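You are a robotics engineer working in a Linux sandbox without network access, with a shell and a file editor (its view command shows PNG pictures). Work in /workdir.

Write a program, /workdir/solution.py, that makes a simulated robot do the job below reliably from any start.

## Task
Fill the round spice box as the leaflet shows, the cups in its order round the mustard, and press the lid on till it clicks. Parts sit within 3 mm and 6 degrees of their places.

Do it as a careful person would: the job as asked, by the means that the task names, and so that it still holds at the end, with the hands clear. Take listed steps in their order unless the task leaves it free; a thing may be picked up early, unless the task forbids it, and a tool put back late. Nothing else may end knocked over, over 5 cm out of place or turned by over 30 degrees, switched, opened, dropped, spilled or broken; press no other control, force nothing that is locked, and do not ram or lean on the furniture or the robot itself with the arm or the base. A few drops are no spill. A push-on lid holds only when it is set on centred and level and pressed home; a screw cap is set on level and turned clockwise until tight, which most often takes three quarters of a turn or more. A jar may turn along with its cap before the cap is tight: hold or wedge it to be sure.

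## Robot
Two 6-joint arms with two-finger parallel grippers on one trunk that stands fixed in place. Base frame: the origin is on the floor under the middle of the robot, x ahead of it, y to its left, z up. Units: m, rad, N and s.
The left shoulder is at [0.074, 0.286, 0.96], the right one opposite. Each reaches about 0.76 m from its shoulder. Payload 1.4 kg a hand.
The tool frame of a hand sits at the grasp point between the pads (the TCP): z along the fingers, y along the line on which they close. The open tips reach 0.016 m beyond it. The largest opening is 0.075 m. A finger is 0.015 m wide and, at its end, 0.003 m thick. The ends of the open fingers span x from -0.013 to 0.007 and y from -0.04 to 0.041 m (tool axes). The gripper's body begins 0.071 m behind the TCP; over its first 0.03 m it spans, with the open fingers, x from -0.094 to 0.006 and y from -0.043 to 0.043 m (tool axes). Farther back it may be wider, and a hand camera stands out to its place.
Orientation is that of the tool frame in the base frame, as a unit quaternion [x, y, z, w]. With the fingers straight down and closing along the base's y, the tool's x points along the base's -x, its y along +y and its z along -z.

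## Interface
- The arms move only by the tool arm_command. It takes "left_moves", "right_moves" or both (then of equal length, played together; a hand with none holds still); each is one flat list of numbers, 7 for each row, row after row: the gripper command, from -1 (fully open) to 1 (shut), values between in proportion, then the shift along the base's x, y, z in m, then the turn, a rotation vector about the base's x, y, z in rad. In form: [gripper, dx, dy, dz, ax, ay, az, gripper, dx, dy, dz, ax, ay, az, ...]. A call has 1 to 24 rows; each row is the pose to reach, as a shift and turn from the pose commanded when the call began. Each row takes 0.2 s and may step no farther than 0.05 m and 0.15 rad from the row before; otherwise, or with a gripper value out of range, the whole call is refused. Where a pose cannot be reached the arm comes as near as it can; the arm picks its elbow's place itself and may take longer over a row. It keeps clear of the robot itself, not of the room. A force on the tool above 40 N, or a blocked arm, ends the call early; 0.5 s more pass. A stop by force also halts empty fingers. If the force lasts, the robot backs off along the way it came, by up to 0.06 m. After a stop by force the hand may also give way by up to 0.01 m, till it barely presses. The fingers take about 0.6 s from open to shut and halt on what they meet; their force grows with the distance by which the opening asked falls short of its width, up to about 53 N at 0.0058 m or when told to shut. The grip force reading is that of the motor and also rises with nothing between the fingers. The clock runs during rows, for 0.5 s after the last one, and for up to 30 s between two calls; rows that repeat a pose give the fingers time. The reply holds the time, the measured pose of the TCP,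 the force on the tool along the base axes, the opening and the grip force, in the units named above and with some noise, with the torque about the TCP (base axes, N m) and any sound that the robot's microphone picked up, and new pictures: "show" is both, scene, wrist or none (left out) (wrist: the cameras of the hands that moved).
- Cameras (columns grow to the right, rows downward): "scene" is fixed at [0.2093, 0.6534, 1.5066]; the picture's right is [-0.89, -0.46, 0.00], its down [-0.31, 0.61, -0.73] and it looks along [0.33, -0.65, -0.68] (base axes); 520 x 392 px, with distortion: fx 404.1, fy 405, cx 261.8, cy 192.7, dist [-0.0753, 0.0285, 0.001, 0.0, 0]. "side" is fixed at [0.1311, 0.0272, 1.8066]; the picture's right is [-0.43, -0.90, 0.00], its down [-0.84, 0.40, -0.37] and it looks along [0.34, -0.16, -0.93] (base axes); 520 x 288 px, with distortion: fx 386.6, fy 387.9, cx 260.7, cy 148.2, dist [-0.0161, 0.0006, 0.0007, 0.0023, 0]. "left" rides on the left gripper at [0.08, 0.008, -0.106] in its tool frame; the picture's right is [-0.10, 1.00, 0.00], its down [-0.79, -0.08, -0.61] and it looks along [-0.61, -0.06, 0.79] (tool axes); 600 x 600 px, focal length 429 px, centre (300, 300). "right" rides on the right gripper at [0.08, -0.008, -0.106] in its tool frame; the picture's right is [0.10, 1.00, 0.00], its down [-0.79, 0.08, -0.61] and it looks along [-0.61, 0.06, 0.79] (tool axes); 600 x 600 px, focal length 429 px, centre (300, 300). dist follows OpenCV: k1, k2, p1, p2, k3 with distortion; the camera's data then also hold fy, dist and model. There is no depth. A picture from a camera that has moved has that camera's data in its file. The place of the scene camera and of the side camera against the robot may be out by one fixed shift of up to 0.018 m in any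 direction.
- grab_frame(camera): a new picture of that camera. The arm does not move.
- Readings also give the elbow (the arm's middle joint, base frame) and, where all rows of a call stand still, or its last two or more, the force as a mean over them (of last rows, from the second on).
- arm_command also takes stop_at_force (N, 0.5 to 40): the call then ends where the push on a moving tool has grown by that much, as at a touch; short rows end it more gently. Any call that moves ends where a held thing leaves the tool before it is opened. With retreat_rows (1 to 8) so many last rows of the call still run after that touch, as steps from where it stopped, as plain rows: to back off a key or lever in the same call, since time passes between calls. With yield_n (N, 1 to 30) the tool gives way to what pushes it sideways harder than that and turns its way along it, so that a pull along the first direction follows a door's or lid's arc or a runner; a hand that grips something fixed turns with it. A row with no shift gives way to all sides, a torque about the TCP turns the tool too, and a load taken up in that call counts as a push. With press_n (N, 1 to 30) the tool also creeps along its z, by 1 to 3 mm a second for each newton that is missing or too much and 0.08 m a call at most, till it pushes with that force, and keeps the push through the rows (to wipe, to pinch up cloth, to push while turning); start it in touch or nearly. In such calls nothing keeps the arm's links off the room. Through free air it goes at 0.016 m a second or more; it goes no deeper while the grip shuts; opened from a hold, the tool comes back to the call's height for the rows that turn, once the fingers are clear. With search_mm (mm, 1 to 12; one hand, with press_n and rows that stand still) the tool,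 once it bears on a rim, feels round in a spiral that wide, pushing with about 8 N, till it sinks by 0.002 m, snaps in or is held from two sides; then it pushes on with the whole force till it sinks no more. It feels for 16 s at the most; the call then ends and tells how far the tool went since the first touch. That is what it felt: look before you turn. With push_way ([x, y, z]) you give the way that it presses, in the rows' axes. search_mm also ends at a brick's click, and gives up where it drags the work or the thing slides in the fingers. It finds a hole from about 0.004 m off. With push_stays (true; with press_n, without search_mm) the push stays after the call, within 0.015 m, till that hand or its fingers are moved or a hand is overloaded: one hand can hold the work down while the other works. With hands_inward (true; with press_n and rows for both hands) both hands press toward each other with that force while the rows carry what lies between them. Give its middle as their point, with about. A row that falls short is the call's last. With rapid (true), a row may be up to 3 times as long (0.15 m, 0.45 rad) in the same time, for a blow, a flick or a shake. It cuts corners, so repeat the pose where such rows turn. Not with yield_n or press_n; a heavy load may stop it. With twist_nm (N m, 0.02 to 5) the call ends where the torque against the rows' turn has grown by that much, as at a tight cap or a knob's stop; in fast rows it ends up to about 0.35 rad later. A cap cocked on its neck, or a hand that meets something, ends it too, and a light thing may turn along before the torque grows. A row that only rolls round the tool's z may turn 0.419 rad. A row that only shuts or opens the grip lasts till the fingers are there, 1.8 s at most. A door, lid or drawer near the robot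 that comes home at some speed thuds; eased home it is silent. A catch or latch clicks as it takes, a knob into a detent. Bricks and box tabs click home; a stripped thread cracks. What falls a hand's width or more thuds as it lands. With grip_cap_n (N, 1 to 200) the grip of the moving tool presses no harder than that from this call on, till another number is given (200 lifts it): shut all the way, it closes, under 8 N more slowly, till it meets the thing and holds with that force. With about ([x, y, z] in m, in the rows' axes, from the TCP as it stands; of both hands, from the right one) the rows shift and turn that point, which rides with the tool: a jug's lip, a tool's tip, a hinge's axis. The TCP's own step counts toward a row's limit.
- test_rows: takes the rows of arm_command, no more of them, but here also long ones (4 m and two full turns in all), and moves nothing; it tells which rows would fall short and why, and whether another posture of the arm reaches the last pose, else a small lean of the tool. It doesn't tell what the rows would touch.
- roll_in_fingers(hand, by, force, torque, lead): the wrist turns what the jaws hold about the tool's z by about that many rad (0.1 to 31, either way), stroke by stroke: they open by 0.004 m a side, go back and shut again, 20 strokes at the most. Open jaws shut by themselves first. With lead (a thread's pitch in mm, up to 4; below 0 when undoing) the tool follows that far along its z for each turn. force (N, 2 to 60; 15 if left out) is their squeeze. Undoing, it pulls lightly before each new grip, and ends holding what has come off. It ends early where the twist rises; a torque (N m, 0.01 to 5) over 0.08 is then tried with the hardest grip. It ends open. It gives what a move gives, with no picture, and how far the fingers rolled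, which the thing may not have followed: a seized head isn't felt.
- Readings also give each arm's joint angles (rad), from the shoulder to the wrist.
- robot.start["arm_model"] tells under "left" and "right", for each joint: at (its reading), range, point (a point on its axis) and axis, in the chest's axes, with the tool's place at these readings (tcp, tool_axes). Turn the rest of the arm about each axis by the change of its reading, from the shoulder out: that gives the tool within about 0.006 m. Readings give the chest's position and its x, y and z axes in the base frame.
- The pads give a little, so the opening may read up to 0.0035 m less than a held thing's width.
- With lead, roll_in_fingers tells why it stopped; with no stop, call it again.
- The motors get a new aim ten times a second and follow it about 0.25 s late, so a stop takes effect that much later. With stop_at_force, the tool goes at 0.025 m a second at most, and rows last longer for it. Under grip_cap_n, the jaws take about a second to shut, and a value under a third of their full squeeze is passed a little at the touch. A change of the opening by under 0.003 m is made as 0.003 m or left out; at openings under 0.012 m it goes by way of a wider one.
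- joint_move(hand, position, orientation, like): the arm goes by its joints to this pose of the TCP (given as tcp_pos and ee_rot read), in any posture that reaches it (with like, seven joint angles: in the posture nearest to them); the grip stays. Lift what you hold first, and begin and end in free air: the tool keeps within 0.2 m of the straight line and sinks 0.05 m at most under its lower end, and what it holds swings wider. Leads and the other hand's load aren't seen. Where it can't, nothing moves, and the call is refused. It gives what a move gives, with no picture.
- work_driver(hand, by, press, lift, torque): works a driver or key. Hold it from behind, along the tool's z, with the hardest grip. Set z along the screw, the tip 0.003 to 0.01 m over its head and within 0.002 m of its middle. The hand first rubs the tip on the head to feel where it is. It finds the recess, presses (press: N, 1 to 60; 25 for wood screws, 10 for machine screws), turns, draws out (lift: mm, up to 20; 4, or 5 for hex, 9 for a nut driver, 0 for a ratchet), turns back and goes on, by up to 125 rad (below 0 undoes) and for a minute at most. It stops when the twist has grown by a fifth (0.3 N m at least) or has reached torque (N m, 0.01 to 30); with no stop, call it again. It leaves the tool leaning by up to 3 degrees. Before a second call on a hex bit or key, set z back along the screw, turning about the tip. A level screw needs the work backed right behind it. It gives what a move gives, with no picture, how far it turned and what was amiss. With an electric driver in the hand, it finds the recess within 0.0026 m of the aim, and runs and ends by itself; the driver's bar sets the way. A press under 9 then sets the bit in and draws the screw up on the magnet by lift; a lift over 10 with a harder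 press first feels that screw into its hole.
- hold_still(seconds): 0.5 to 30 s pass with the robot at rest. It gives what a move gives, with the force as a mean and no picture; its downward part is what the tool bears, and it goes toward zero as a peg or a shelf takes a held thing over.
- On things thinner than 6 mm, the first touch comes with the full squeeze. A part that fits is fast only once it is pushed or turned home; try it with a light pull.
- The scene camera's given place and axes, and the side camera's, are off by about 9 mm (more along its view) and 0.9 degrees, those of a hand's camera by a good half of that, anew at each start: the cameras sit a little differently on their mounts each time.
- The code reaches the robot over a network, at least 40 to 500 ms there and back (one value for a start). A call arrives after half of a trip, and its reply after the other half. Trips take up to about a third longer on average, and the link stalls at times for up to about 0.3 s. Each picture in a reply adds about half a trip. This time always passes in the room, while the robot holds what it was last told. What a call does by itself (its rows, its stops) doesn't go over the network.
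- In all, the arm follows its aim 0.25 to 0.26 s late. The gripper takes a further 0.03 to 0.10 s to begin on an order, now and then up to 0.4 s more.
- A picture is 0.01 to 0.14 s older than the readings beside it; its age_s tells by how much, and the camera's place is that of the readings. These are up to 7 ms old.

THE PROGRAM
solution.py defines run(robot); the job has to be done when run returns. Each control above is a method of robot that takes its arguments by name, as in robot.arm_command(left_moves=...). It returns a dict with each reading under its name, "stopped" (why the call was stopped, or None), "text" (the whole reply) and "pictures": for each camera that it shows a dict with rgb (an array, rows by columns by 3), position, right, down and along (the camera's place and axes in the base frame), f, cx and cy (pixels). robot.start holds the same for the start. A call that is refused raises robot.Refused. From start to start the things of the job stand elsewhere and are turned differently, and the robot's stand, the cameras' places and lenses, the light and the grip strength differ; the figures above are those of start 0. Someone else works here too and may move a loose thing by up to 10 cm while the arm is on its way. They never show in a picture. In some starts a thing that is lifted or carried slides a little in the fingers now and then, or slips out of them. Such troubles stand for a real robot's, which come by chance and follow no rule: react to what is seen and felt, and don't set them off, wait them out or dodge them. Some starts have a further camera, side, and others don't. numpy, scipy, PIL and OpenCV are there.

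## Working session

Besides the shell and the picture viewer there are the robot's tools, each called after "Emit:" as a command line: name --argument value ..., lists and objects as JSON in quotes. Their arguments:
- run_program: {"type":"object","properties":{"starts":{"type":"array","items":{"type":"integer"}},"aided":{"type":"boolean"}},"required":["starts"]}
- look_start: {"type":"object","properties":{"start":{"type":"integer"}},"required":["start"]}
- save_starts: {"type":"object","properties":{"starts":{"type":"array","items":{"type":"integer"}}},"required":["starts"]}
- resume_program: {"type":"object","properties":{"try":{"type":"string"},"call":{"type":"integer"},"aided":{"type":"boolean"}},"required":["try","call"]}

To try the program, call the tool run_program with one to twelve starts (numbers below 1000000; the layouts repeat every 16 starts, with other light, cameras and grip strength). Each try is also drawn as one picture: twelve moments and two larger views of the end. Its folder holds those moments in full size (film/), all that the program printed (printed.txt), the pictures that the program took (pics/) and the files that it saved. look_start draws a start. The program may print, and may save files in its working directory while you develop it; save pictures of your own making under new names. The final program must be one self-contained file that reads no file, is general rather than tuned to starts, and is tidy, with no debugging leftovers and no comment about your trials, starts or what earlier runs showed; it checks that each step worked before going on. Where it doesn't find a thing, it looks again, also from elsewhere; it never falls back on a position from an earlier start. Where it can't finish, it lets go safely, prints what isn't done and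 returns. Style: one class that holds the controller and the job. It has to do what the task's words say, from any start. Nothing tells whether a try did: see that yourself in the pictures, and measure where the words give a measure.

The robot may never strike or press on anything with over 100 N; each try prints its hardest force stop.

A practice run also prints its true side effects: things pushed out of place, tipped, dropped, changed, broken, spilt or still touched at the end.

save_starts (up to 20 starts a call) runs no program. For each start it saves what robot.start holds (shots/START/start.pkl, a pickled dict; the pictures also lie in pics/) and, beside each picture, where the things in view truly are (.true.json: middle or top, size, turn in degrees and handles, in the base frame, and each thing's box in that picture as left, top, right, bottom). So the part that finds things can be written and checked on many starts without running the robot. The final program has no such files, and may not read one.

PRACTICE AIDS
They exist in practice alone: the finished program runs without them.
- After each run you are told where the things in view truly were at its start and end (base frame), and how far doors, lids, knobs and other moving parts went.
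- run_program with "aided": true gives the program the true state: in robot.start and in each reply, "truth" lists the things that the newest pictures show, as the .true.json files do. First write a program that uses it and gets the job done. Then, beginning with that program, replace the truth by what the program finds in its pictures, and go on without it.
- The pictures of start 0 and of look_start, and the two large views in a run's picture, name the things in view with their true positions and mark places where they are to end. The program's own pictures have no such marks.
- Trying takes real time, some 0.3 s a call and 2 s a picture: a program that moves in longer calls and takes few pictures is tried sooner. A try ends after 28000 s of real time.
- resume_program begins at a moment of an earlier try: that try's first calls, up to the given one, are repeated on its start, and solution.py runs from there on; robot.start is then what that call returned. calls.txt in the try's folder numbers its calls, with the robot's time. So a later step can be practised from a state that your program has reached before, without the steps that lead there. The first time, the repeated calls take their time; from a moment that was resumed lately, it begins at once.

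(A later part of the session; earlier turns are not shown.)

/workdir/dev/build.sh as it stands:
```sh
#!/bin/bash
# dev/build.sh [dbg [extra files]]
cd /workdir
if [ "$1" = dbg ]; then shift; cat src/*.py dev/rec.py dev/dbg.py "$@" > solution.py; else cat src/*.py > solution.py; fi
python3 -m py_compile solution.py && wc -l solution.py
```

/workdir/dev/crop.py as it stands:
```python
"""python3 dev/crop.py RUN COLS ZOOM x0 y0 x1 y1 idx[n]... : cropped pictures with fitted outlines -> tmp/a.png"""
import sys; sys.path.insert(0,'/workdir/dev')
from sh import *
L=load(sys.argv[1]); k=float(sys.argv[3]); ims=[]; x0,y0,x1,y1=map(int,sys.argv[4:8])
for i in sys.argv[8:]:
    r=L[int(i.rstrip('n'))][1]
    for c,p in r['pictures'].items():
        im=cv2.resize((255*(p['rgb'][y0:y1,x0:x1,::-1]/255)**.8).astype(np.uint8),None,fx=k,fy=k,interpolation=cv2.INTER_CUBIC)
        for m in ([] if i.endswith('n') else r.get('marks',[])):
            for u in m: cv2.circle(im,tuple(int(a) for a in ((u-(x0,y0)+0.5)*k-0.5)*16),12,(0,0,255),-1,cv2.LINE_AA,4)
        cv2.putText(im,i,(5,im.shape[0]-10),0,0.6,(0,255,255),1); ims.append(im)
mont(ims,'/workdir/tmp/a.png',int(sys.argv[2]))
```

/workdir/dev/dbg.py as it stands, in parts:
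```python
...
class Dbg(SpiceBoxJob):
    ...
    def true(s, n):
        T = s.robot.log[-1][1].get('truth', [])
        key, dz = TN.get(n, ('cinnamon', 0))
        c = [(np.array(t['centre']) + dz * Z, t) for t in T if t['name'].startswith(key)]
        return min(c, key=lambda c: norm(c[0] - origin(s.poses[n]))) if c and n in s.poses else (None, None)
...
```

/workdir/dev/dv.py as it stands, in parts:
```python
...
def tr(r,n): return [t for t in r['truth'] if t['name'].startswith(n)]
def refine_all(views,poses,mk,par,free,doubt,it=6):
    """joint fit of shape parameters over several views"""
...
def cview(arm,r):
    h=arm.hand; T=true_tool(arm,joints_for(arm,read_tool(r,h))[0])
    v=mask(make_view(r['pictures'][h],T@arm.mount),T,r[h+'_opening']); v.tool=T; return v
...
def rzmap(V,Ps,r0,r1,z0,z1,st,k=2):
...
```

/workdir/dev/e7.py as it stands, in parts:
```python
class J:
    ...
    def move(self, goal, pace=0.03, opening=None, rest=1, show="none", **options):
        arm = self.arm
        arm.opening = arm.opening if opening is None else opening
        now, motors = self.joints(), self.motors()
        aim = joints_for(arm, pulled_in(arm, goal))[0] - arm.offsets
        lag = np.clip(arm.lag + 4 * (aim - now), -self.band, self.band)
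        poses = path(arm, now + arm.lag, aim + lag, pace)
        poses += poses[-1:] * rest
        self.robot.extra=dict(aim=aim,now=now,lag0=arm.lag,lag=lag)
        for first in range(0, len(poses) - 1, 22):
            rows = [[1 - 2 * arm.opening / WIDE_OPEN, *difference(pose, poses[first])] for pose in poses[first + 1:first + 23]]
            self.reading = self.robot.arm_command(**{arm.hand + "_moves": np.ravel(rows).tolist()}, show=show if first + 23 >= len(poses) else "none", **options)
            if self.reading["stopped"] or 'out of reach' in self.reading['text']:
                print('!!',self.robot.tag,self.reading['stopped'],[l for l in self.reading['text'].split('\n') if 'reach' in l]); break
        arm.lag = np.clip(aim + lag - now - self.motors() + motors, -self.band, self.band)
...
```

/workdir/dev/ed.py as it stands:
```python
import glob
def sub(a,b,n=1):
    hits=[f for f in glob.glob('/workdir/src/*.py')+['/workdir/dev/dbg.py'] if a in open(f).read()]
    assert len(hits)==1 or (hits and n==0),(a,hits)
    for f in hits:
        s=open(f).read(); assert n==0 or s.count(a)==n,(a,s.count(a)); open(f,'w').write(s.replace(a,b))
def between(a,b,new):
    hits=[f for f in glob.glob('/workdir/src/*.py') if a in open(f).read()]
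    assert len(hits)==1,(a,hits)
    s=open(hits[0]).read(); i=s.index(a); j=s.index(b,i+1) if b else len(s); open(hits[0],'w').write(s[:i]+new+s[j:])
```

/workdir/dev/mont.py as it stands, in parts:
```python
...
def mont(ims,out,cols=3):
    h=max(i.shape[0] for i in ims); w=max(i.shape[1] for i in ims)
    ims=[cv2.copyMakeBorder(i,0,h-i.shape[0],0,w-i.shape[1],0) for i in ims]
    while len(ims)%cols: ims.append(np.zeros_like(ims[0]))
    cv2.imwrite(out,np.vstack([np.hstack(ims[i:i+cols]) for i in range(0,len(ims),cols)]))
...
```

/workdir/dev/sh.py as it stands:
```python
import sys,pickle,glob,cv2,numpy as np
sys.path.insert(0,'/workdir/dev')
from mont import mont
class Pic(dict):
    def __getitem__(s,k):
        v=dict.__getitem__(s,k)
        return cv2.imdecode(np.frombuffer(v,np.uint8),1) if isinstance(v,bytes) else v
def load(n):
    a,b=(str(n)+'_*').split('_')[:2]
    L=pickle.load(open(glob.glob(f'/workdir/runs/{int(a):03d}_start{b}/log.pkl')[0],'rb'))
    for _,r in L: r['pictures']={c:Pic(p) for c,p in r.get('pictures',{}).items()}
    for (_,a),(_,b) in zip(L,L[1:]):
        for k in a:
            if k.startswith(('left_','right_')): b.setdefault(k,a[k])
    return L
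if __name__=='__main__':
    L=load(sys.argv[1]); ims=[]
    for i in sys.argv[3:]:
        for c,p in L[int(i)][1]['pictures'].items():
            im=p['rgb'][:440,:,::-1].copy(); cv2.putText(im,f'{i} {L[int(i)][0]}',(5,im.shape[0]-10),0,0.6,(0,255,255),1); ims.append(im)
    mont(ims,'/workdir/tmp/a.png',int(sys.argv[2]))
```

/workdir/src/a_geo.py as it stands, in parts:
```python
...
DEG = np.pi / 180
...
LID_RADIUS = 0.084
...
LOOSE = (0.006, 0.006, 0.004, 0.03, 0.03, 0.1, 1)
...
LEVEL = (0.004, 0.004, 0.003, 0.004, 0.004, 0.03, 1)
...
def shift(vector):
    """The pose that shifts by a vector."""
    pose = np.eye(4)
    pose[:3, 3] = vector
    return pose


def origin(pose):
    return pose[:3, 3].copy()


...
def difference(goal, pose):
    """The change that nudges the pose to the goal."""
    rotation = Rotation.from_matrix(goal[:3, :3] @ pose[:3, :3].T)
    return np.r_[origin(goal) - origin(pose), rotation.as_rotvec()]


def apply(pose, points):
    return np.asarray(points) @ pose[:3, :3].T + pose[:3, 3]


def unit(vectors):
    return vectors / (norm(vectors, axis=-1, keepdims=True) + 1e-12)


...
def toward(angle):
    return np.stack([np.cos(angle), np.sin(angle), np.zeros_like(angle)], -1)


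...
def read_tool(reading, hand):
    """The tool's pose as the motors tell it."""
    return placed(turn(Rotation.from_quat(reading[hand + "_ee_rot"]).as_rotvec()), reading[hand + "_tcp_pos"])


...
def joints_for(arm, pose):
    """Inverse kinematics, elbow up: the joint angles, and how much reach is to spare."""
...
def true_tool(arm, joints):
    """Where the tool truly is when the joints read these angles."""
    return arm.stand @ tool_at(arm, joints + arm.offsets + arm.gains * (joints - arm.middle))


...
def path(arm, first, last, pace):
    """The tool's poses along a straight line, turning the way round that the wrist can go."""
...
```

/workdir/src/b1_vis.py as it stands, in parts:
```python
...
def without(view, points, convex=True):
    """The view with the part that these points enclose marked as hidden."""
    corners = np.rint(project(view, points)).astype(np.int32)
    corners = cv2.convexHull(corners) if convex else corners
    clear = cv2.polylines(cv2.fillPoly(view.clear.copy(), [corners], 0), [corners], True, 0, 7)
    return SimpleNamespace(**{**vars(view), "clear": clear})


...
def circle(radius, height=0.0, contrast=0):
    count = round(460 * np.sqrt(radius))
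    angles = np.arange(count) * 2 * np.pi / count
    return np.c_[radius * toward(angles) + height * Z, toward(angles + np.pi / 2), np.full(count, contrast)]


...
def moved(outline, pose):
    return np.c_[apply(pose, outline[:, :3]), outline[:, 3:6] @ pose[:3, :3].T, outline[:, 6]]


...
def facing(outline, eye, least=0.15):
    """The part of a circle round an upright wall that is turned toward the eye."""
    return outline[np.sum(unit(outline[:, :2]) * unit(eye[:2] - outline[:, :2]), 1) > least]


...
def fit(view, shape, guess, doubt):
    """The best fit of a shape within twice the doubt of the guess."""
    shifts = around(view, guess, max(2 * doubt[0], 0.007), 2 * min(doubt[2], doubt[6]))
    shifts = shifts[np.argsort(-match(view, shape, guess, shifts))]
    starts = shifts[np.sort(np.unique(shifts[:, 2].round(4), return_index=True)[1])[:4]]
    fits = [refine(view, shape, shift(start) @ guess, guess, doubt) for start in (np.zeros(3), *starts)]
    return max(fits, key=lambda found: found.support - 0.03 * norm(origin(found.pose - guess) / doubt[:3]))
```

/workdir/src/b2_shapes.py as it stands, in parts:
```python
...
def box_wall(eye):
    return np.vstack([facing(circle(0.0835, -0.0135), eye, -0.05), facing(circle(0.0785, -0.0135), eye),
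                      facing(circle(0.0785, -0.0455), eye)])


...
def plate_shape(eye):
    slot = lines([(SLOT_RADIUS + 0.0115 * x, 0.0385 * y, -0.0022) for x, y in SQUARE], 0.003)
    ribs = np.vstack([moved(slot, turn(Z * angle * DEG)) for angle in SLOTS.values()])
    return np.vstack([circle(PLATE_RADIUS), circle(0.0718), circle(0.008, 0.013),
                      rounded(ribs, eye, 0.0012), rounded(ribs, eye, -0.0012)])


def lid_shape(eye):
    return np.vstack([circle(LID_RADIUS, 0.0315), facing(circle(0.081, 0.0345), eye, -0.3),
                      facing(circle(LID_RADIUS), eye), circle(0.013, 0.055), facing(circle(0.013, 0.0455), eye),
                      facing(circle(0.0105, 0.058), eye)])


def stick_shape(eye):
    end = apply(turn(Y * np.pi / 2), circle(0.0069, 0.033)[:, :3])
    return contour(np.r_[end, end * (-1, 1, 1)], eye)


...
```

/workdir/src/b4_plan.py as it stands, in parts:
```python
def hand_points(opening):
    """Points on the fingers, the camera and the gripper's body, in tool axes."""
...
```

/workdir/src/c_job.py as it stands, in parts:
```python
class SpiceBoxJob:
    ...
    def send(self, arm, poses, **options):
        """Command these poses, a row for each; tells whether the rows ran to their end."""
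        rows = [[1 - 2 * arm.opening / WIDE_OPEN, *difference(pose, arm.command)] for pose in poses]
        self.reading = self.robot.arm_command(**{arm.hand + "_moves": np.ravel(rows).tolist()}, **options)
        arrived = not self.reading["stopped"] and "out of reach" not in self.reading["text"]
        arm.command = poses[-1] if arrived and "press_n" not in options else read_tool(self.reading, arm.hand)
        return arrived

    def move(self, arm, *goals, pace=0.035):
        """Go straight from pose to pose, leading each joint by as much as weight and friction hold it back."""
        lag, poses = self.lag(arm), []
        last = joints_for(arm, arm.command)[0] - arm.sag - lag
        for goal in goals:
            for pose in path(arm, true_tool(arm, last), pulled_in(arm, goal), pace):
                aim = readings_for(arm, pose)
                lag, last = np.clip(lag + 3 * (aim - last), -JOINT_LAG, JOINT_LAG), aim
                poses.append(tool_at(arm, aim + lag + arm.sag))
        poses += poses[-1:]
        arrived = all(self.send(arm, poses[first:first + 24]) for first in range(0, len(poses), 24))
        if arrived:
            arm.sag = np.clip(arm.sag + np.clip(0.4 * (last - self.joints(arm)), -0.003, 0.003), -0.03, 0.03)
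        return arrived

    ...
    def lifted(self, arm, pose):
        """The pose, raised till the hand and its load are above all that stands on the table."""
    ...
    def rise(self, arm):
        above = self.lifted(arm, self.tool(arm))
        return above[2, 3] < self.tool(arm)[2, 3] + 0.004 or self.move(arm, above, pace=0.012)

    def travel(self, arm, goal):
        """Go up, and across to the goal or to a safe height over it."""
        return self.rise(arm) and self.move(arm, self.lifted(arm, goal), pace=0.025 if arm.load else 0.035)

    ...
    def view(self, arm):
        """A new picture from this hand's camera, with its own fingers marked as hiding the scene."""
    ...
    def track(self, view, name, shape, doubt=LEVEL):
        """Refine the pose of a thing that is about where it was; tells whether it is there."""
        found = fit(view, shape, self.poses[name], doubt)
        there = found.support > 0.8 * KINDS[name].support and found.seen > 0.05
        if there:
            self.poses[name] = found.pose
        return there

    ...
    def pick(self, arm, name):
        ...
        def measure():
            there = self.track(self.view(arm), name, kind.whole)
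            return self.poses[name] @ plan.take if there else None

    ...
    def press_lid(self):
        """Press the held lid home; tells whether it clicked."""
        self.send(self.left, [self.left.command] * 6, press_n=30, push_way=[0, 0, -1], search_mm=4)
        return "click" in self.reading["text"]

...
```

```bash
cd /workdir
python3 - <<'E'
import json,glob
for t in json.load(open(glob.glob('shots/0/pics/*scene.true.json')[0])) if isinstance(json.load(open(glob.glob('shots/0/pics/*scene.true.json')[0])),list) else json.load(open(glob.glob('shots/0/pics/*scene.true.json')[0]))['things']:
    if 'lid' in t['name'] or 'box' in t['name'] or 'plate' in t['name']: print(t)
E
python3 dev/crop.py 23 2 2 130 20 470 380 167 177 195 195n
```

```text
{'name': 'round spice box', 'centre': [0.57, -0.033, 0.764], 'size': [0.167, 0.167, 0.048], 'yaw': -90.0, 'tilt': 0, 'foot_top_z': [0.74, 0.788], 'box': [228, 165, 292, 219]}
{'name': 'inner plate', 'centre': [0.441, 0.182, 0.755], 'size': [0.159, 0.159, 0.022], 'yaw': -88.0, 'tilt': 0, 'foot_top_z': [0.744, 0.766], 'box': [232, 246, 304, 306]}
{'name': 'spice box lid', 'centre': [0.589, 0.321, 0.773], 'size': [0.168, 0.168, 0.058], 'yaw': -88.0, 'tilt': 0, 'foot_top_z': [0.744, 0.802], 'box': [133, 257, 216, 335]}
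```

View /workdir/tmp/a.png

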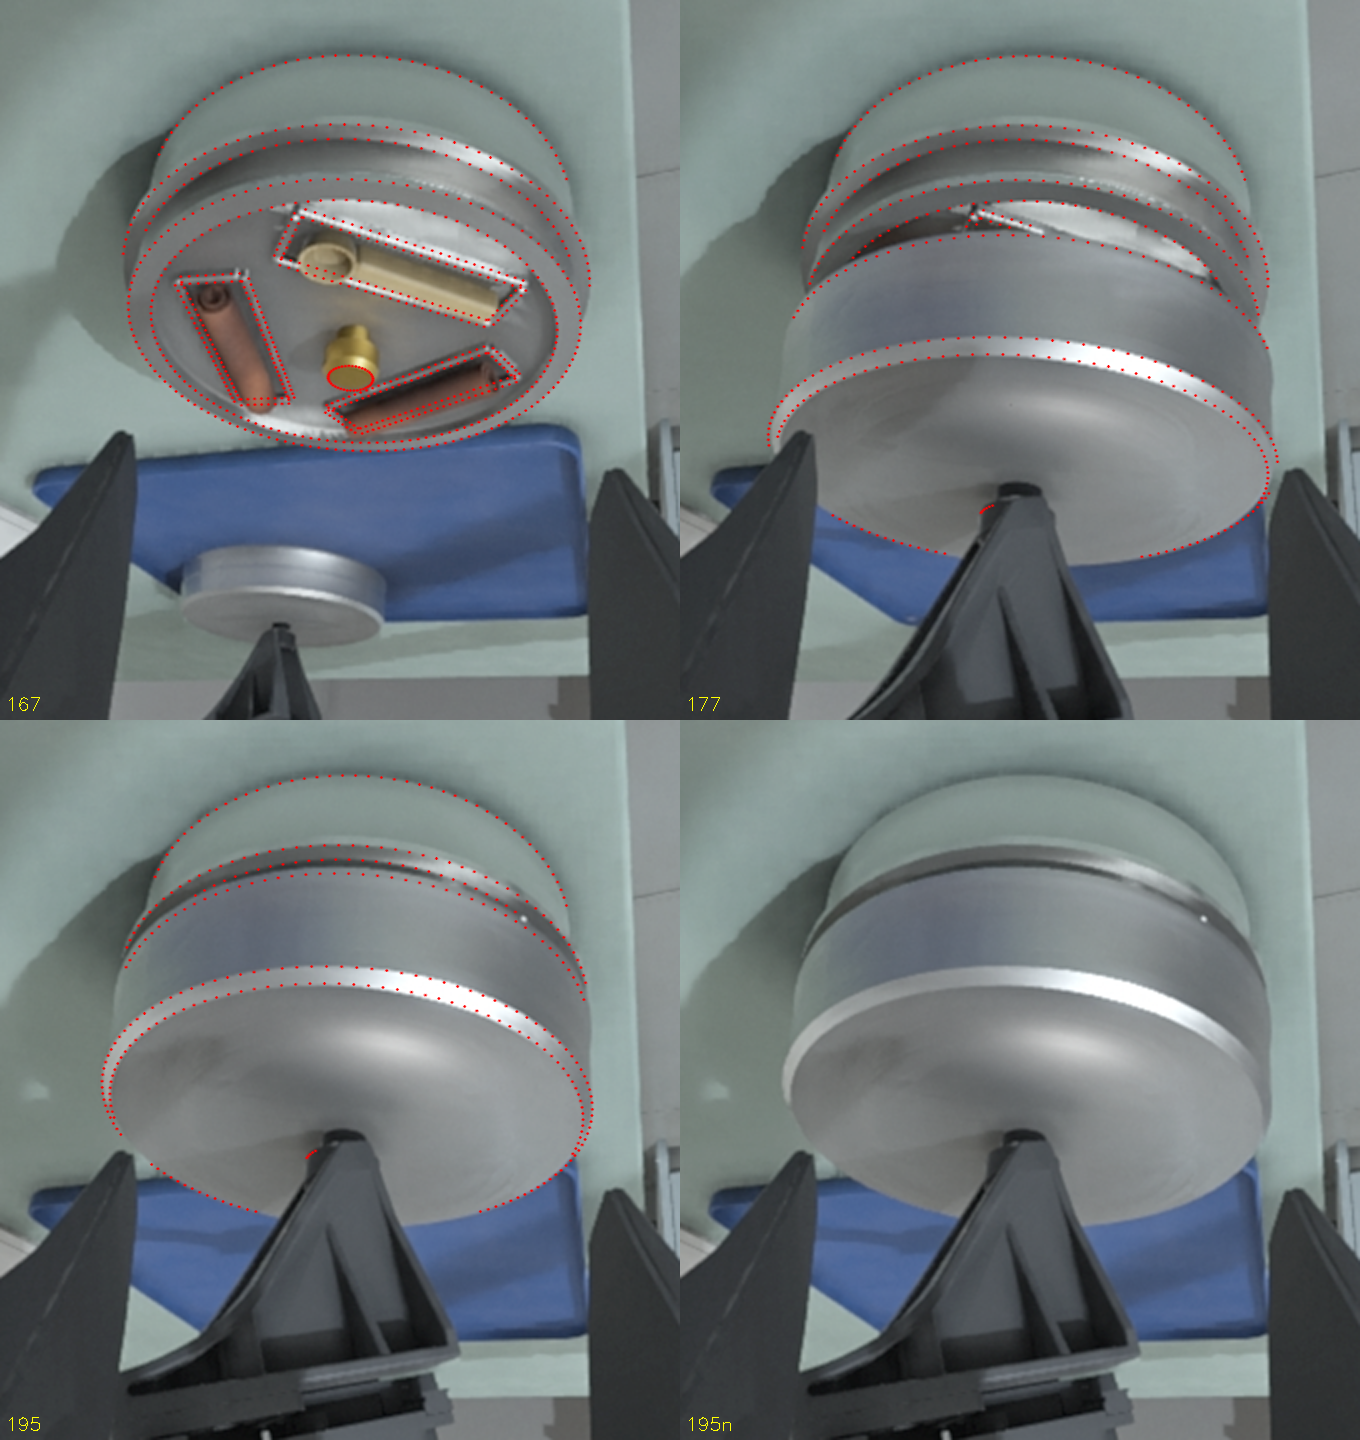

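```bash
cd /workdir && cat > tmp/t1.py <<'E'
exec(open('/workdir/dev/dv.py').read())
L=load('23'); S=pickle.loads(L[145][1]['state']); R,Lf=S['right'],S['left']
plate=S['packed']['plate']; cs=lambda eye: np.r_[box_wall(eye), moved(plate_shape(apply(inv(plate), eye)), plate)]
v=cview(R,L[167][1]); f=fit(v,cs,S['poses']['box'],LEVEL); box=f.pose; print(f.support,origin(box)*1000,box[:2,2]/DEG)
f=fit(v,cs,box,LOOSE); box=f.pose; print(f.support,origin(box)*1000,box[:2,2]/DEG)
def ring(r,z,n=130):
    a=np.arange(n)*2*np.pi/n; return np.c_[r*toward(a)+z*Z,toward(a+np.pi/2),np.zeros(n)]
def fac(o,eye,least,r0): 
    return o[np.sum(unit(o[:,:2])*unit(eye[:2]-unit(o[:,:2])*r0),1)>least]
def mk(p): return lambda eye: np.vstack([ring(p[0],p[1]),fac(ring(p[2],p[3]),eye,-.3,.081),fac(ring(p[4],p[5]),eye,.15,.084)])
V=[];Ps=[]
for i in range(175,196,2):
    r=L[i][1]; v=cview(R,r); T=true_tool(Lf,joints_for(Lf,read_tool(r,'left'))[0]); v=without(v,apply(T,hand_points(.025)))
    d=np.array(tr(r,'spice box lid')[0]['centre'])-.029*Z-np.array(tr(r,'round')[0]['centre'])-.024*Z
    V.append(v);Ps.append(shift(d)@box)
for start in ([.084,.0315,.081,.0345,.084,0],[.084,.033,.081,.036,.084,0]):
    par,P2=refine_all(V,Ps,mk,start,[0,1,2,3,4,5],[.0004]*3+[.01,.01,.001],8); print(par*1000)
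    print(np.array([difference(a,b) for a,b in zip(P2,Ps)]).T*np.array([1000]*3+[57]*3)[:,None])
ims=rzmap(V,P2,.070,.092,-.008,.044,.0002,3); mont(ims,'/workdir/tmp/a.png',4)
E
python3 tmp/t1.py
```

```text
0.7543216680373944 [412.8   15.38 789.88] [ 0.43 -0.95]
0.7512488570159936 [412.78  15.32 789.91] [ 0.45 -0.9 ]
[82.96 34.14 79.98 38.02 84.31  2.32]
[[ 0.03 -0.32 -0.54  0.11 -0.48 -0.38 -0.02  0.23 -1.02 -0.99  0.01]
 [-0.27  0.29  0.36 -0.22 -0.29 -0.07 -0.31  0.1   0.81 -0.37 -0.34]
 [ 0.49  0.5   0.23  0.18 -0.01  0.19 -0.01  0.11 -1.06 -0.13 -0.98]
 [ 1.13  0.73  0.57  0.22  0.1   0.35  0.59  0.64  0.69  0.75  0.63]
 [ 0.2  -0.17 -0.11 -0.24  0.03 -0.11 -0.21 -0.17 -0.1   0.03 -0.12]
 [-0.    0.    0.    0.   -0.   -0.   -0.   -0.   -0.    0.   -0.  ]]
[83.01 34.16 80.03 38.03 84.35  2.3 ]
[[ 0.08 -0.27 -0.49  0.15 -0.42 -0.32  0.04  0.3  -0.97 -0.92  0.07]
 [-0.13  0.44  0.47 -0.08 -0.17  0.07 -0.15  0.23  0.95 -0.23 -0.19]
 [ 0.41  0.42  0.16  0.08 -0.09  0.08 -0.13  0.   -1.16 -0.24 -1.08]
 [ 1.13  0.72  0.57  0.21  0.1   0.34  0.59  0.63  0.69  0.75  0.63]
 [ 0.2  -0.17 -0.11 -0.23  0.02 -0.12 -0.2  -0.17 -0.1   0.02 -0.12]
 [ 0.   -0.   -0.    0.    0.   -0.   -0.    0.   -0.   -0.   -0.  ]]
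```

View /workdir/tmp/a.png

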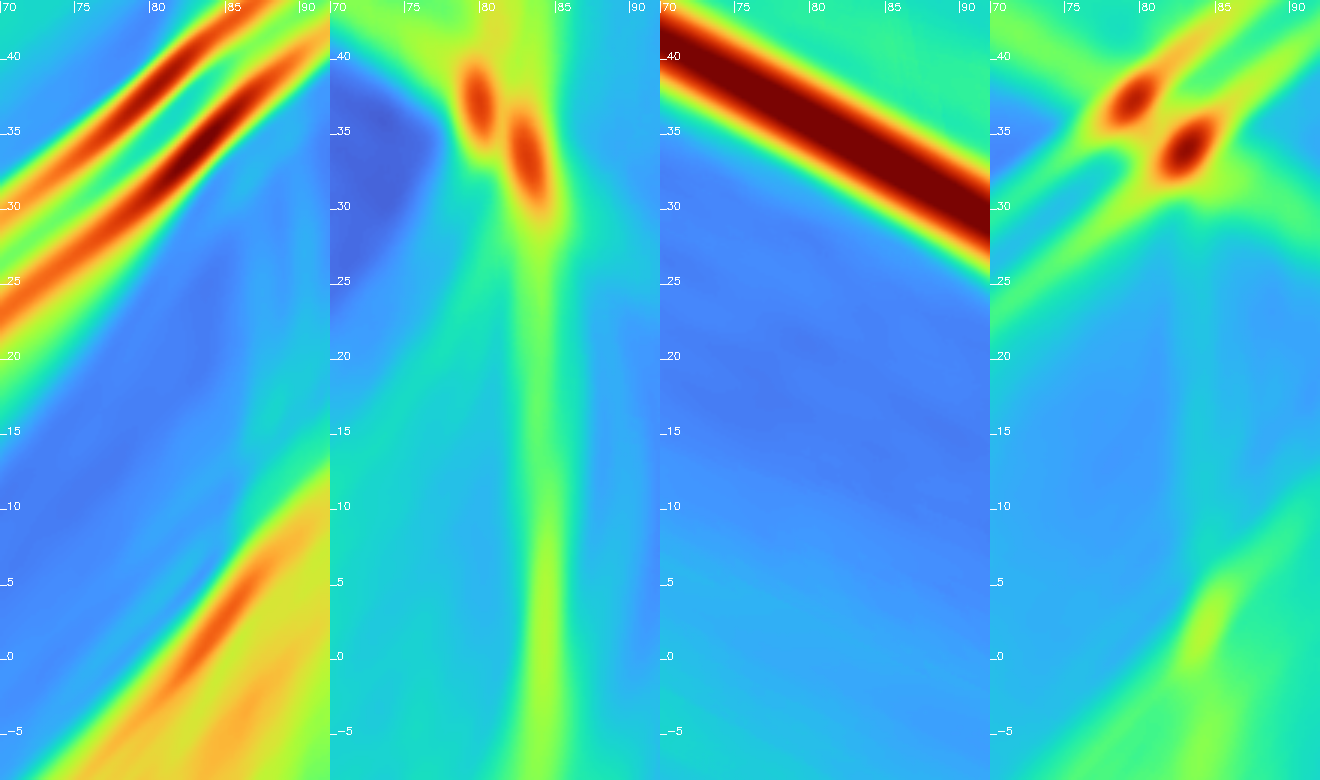

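```bash
cd /workdir && cat > tmp/t1.py <<'E'
exec(open('/workdir/dev/dv.py').read())
L=load('23'); S=pickle.loads(L[145][1]['state']); Lf=S['left']
def ring(r,z,n=130):
    a=np.arange(n)*2*np.pi/n; return np.c_[r*toward(a)+z*Z,toward(a+np.pi/2),np.zeros(n)]
def fac(o,eye,least,r0): 
    return o[np.sum(unit(o[:,:2])*unit(eye[:2]-unit(o[:,:2])*r0),1)>least]
def mk(p): return lambda eye: np.vstack([ring(p[0],p[1]),fac(ring(p[2],p[3]),eye,-.3,.081),fac(ring(p[4],p[5]),eye,.15,.084),ring(p[6],p[7],50),fac(ring(p[6],p[8],50),eye,.15,.013),fac(ring(p[9],p[10],50),eye,.15,.01)])
V=[];Ps=[]
for i in (117,126,135,150,152,155,159,163):
    r=L[i][1]; v=cview(Lf,r)
    t=np.array(tr(r,'spice box lid')[0]['centre'])-0.029*Z
    V.append(v);Ps.append(fit(v,lid_shape,shift(t+[.006,-.004,-.001]),LOOSE).pose)
for free in ([7,8,10],[2,3,5,6,7,8,9,10]):
    par,P2=refine_all(V,Ps,mk,[.083,.0322,.0797,.0356,.084,0,.013,.055,.0455,.0105,.058],free,[.01]*3+[.05,.05,.001],8); print(par*1000)
    print(np.array([np.r_[origin(a)-t,a[:2,2]] for a in P2]).T*np.array([1000]*3+[57]*2)[:,None])
E
python3 tmp/t1.py
```

```text
[83.   32.2  79.7  35.6  84.    0.   13.   55.27 46.26 10.5  58.75]
[[ 7.94  5.55  4.95  6.47  5.22  4.43  3.12  2.67]
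 [-5.28 -5.27 -4.92 -3.83 -2.51 -3.17 -3.91 -4.97]
 [ 0.62 -0.33 -0.75  1.83 -0.1  -0.31 -1.17 -1.26]
 [-0.33 -0.33 -0.29 -0.    0.03 -0.47 -0.74 -0.72]
 [-0.78 -0.78 -0.91 -1.73 -1.62 -0.87 -0.66 -0.76]]
[83.   32.2  79.83 36.2  84.    1.39 12.78 55.36 45.94 10.25 58.44]
[[ 7.99  5.54  4.95  6.36  5.12  4.51  3.2   2.75]
 [-5.28 -5.27 -4.92 -3.94 -2.59 -3.16 -3.9  -4.97]
 [ 0.58 -0.34 -0.77  1.85 -0.12 -0.38 -1.24 -1.33]
 [-0.4  -0.4  -0.37  0.06  0.1  -0.52 -0.76 -0.75]
 [-0.83 -0.82 -0.91 -1.66 -1.56 -0.91 -0.69 -0.77]]
```

```bash
cd /workdir && python3 - <<'E'
import sys; sys.path.insert(0,'dev')
from ed import *
between("def lid_shape","def stick_shape",'''def lid_shape(eye):
    return np.vstack([circle(0.083, 0.0322), facing(circle(0.0798, 0.036), eye, -0.3),
                      facing(circle(LID_RADIUS, 0.0005), eye), circle(0.0128, 0.0553),
                      facing(circle(0.0128, 0.046), eye), facing(circle(0.0103, 0.0584), eye)])


''')
sub("def move(self, arm, *goals, pace=0.035):","def move(self, arm, *goals, pace, rest=1):")
sub("        poses += poses[-1:]\n","        poses += poses[-1:] * rest\n")
sub('''"""Go up, and across to the goal or to a safe height over it."""
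        return self.rise(arm) and self.move(arm, self.lifted(arm, goal), pace=0.025 if arm.load else 0.035)''',
'''"""Go up, and across to the goal or to a safe height over it, and let the arm come to rest."""
        if self.rise(arm):
            self.move(arm, self.lifted(arm, goal), pace=0.025 if arm.load else 0.035, rest=7)''')
sub('''            there = self.track(self.view(arm), name, kind.whole)
''','''            view = self.view(arm)
            there = self.track(view, name, kind.whole) or self.track(view, name, kind.whole, kind.doubt)
''')
sub('''        self.send(self.left, [self.left.command] * 6, press_n=30, push_way=[0, 0, -1], search_mm=4)
        return "click" in self.reading["text"]''','''        for _ in range(3):
            self.send(self.left, [self.left.command] * 6, press_n=30, push_way=[0, 0, -1], search_mm=4)
            if "click" in self.reading["text"]:
                return True
        return False''')
E
dev/build.sh dbg
```

```text
1210 solution.py
```

Emit:
run_program --starts '[2,3,4,5]' --aided true

```text
start 2: the program ran to its end; ended at 1790 s after 873 calls; force stops 1, the hardest at 40 N; side effects: none; picture: runs/025_start2/film.png
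truly, at the start (base frame, m): round spice box middle [0.55, 0.004, 0.764], turned -74.0 degrees; mustard cup middle [0.495, -0.28, 0.762], turned -90.0 degrees; turmeric cup middle [0.41, -0.18, 0.762], turned -90.0 degrees; chilli powder cup middle [0.495, -0.18, 0.762], turned -90.0 degrees; urad dal cup middle [0.58, -0.18, 0.762], turned -90.0 degrees; cumin cup middle [0.41, -0.38, 0.762], turned -90.0 degrees; fennel cup middle [0.495, -0.38, 0.762], turned -90.0 degrees; chana dal cup middle [0.41, -0.28, 0.762], turned -90.0 degrees; inner plate middle [0.436, 0.258, 0.755], turned -93.0 degrees; cinnamon stick middle [0.565, -0.255, 0.751], turned -90.0 degrees; cinnamon stick middle [0.565, -0.345, 0.751], turned -90.0 degrees; little spice spoon middle [0.625, -0.355, 0.754], turned -90.0 degrees; spice box lid middle [0.595, 0.383, 0.773], turned -93.0 degrees; blue tray middle [0.519, 0.322, 0.747], turned -93.0 degrees; dishcloth middle [0.556, -0.597, 0.759], its own corners [[0.514, -0.574, 0.741], [0.511, -0.653, 0.747], [0.653, -0.644, 0.742], [0.7, -0.522, 0.741]], 27% lying open; navy tray middle [0.52, -0.28, 0.747], turned -90.0 degrees
truly, at the end (base frame, m): round spice box middle [0.431, 0.014, 0.764], turned -77.0 degrees; mustard cup middle [0.431, 0.012, 0.762], turned -24.0 degrees; turmeric cup middle [0.465, 0.049, 0.762], turned -12.0 degrees; chilli powder cup middle [0.417, 0.064, 0.762], turned -40.0 degrees; urad dal cup middle [0.382, 0.027, 0.762], turned -85.0 degrees; cumin cup middle [0.396, -0.023, 0.762], turned -28.0 degrees; fennel cup middle [0.446, -0.034, 0.762], turned 8.0 degrees; chana dal cup middle [0.482, 0.002, 0.762], turned 72.0 degrees; inner plate middle [0.43, 0.013, 0.792], turned -45.0 degrees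; cinnamon stick middle [0.471, 0.001, 0.792], turned -105.0 degrees; cinnamon stick middle [0.417, 0.053, 0.792], turned 15.0 degrees; little spice spoon middle [0.4, -0.016, 0.789], turned -47.0 degrees; spice box lid middle [0.431, 0.014, 0.803], turned -149.0 degrees; blue tray middle [0.519, 0.322, 0.747], turned -93.0 degrees; navy tray middle [0.52, -0.28, 0.747], turned -90.0 degrees; dishcloth middle [0.556, -0.597, 0.759], its own corners [[0.514, -0.574, 0.741], [0.511, -0.653, 0.747], [0.653, -0.644, 0.742], [0.7, -0.522, 0.741]], 27% lying open

start 3: the program ran to its end; ended at 1796 s after 936 calls; force stops 0; side effects: none; picture: runs/025_start3/film.png
truly, at the start (base frame, m): round spice box middle [0.523, 0.056, 0.764], turned -91.0 degrees; mustard cup middle [0.495, -0.23, 0.762], turned -90.0 degrees; turmeric cup middle [0.41, -0.13, 0.762], turned -90.0 degrees; chilli powder cup middle [0.495, -0.13, 0.762], turned -90.0 degrees; urad dal cup middle [0.58, -0.13, 0.762], turned -90.0 degrees; cumin cup middle [0.41, -0.33, 0.762], turned -90.0 degrees; fennel cup middle [0.495, -0.33, 0.762], turned -90.0 degrees; chana dal cup middle [0.41, -0.23, 0.762], turned -90.0 degrees; inner plate middle [0.421, 0.287, 0.755], turned -92.0 degrees; cinnamon stick middle [0.565, -0.205, 0.751], turned -90.0 degrees; cinnamon stick middle [0.565, -0.295, 0.751], turned -90.0 degrees; little spice spoon middle [0.625, -0.305, 0.754], turned -90.0 degrees; spice box lid middle [0.579, 0.414, 0.773], turned -92.0 degrees; blue tray middle [0.503, 0.352, 0.747], turned -92.0 degrees; dishcloth middle [0.556, -0.547, 0.759], its own corners [[0.514, -0.524, 0.741], [0.511, -0.603, 0.747], [0.653, -0.594, 0.742], [0.7, -0.472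, 0.741]], 27% lying open; navy tray middle [0.52, -0.23, 0.747], turned -90.0 degrees
truly, at the end (base frame, m): round spice box middle [0.42, 0.059, 0.764], turned -91.0 degrees; mustard cup middle [0.42, 0.06, 0.762], turned -53.0 degrees; turmeric cup middle [0.451, 0.098, 0.762], turned -83.0 degrees; chilli powder cup middle [0.4, 0.107, 0.762], turned -23.0 degrees; urad dal cup middle [0.369, 0.065, 0.762], turned -113.0 degrees; cumin cup middle [0.388, 0.02, 0.762], turned -30.0 degrees; fennel cup middle [0.438, 0.013, 0.762], turned 16.0 degrees; chana dal cup middle [0.47, 0.054, 0.762], turned -129.0 degrees; inner plate middle [0.42, 0.059, 0.792], turned -39.0 degrees; cinnamon stick middle [0.404, 0.098, 0.792], turned -158.0 degrees; cinnamon stick middle [0.461, 0.052, 0.792], turned 81.0 degrees; little spice spoon middle [0.393, 0.027, 0.789], turned -39.0 degrees; spice box lid middle [0.419, 0.059, 0.804], turned -135.0 degrees; blue tray middle [0.503, 0.352, 0.747], turned -92.0 degrees; navy tray middle [0.52, -0.23, 0.747], turned -90.0 degrees; dishcloth middle [0.556, -0.547, 0.759], its own corners [[0.514, -0.524, 0.741], [0.511, -0.603, 0.747], [0.653, -0.594, 0.742], [0.7, -0.472, 0.741]], 27% lying open
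Stopped: the lid will not go into its place. Not done: lid

start 4: the program ran to its end; ended at 1107 s after 530 calls; force stops 0; side effects: none; picture: runs/025_start4/film.png
truly, at the start (base frame, m): round spice box middle [0.537, -0.008, 0.764], turned -78.0 degrees; mustard cup middle [0.493, -0.29, 0.762], turned -88.0 degrees; turmeric cup middle [0.405, -0.193, 0.762], turned -88.0 degrees; chilli powder cup middle [0.489, -0.19, 0.762], turned -88.0 degrees; urad dal cup middle [0.574, -0.188, 0.762], turned -88.0 degrees; cumin cup middle [0.411, -0.393, 0.762], turned -88.0 degrees; fennel cup middle [0.496, -0.39, 0.762], turned -88.0 degrees; chana dal cup middle [0.408, -0.293, 0.762], turned -88.0 degrees; inner plate middle [0.431, 0.205, 0.755], turned -89.0 degrees; cinnamon stick middle [0.562, -0.263, 0.751], turned -88.0 degrees; cinnamon stick middle [0.565, -0.353, 0.751], turned -88.0 degrees; little spice spoon middle [0.625, -0.361, 0.754], turned -88.0 degrees; spice box lid middle [0.582, 0.34, 0.773], turned -89.0 degrees; navy tray middle [0.518, -0.29, 0.747], turned -88.0 degrees; blue tray middle [0.51, 0.275, 0.747], turned -89.0 degrees; dishcloth middle [0.556, -0.597, 0.759], its own corners [[0.514, -0.574, 0.741], [0.511, -0.653, 0.747], [0.653, -0.644, 0.742], [0.7, -0.522, 0.741]], 27% lying open
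truly, at the end (base frame, m): round spice box middle [0.419, -0.002, 0.764], turned -77.0 degrees; mustard cup middle [0.418, -0.003, 0.762], turned -50.0 degrees; turmeric cup middle [0.453, 0.034, 0.762], turned -80.0 degrees; chilli powder cup middle [0.405, 0.046, 0.762], turned -20.0 degrees; urad dal cup middle [0.369, 0.011, 0.762], turned -102.0 degrees; cumin cup middle [0.384, -0.037, 0.762], turned -27.0 degrees; fennel cup middle [0.433, -0.052, 0.762], turned 18.0 degrees; chana dal cup middle [0.468, -0.014, 0.762], turned -124.0 degrees; inner plate middle [0.42, -0.002, 0.792], turned -45.0 degrees; cinnamon stick middle [0.461, -0.012, 0.792], turned -105.0 degrees; cinnamon stick middle [0.408, 0.04, 0.792], turned 15.0 degrees; little spice spoon middle [0.391, -0.032, 0.789], turned -45.0 degrees; spice box lid middle [0.419, -0.002, 0.803], turned -133.0 degrees; blue tray middle [0.51, 0.275, 0.747], turned -89.0 degrees; navy tray middle [0.518, -0.29, 0.747], turned -88.0 degrees; dishcloth middle [0.556, -0.597, 0.759], its own corners [[0.514, -0.574, 0.741], [0.511, -0.653, 0.747], [0.653, -0.644, 0.742], [0.7, -0.522, 0.741]], 27% lying open

start 5: the program ran to its end; ended at 1441 s after 677 calls; force stops 0; side effects: none; picture: runs/025_start5/film.png
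truly, at the start (base frame, m): round spice box middle [0.562, -0.017, 0.764], turned -90.0 degrees; mustard cup middle [0.495, -0.28, 0.762], turned -90.0 degrees; turmeric cup middle [0.41, -0.18, 0.762], turned -90.0 degrees; chilli powder cup middle [0.495, -0.18, 0.762], turned -90.0 degrees; urad dal cup middle [0.58, -0.18, 0.762], turned -90.0 degrees; cumin cup middle [0.41, -0.38, 0.762], turned -90.0 degrees; fennel cup middle [0.495, -0.38, 0.762], turned -90.0 degrees; chana dal cup middle [0.41, -0.28, 0.762], turned -90.0 degrees; inner plate middle [0.425, 0.275, 0.755], turned -95.0 degrees; cinnamon stick middle [0.565, -0.255, 0.751], turned -90.0 degrees; cinnamon stick middle [0.565, -0.345, 0.751], turned -90.0 degrees; little spice spoon middle [0.625, -0.355, 0.754], turned -90.0 degrees; spice box lid middle [0.59, 0.392, 0.773], turned -95.0 degrees; blue tray middle [0.511, 0.335, 0.747], turned -95.0 degrees; dishcloth middle [0.556, -0.597, 0.759], its own corners [[0.514, -0.574, 0.741], [0.511, -0.653, 0.747], [0.653, -0.644, 0.742], [0.7, -0.522, 0.741]], 27% lying open; navy tray middle [0.52, -0.28, 0.747], turned -90.0 degrees
truly, at the end (base frame, m): round spice box middle [0.429, -0.01, 0.764], turned -91.0 degrees; mustard cup middle [0.429, -0.011, 0.762], turned -58.0 degrees; turmeric cup middle [0.465, 0.027, 0.762], turned -88.0 degrees; chilli powder cup middle [0.415, 0.038, 0.762], turned -21.0 degrees; urad dal cup middle [0.38, 0.001, 0.762], turned -110.0 degrees; cumin cup middle [0.395, -0.047, 0.762], turned -35.0 degrees; fennel cup middle [0.445, -0.059, 0.762], turned 9.0 degrees; chana dal cup middle [0.48, -0.02, 0.762], turned 49.0 degrees; inner plate middle [0.43, -0.01, 0.792], turned -43.0 degrees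; cinnamon stick middle [0.419, 0.029, 0.792], turned -163.0 degrees; cinnamon stick middle [0.471, -0.019, 0.792], turned 78.0 degrees; little spice spoon middle [0.403, -0.041, 0.789], turned -44.0 degrees; spice box lid middle [0.429, -0.01, 0.803], turned -139.0 degrees; blue tray middle [0.511, 0.335, 0.747], turned -95.0 degrees; navy tray middle [0.52, -0.28, 0.747], turned -90.0 degrees; dishcloth middle [0.556, -0.597, 0.759], its own corners [[0.514, -0.574, 0.741], [0.511, -0.653, 0.747], [0.653, -0.644, 0.742], [0.7, -0.522, 0.741]], 27% lying open
```

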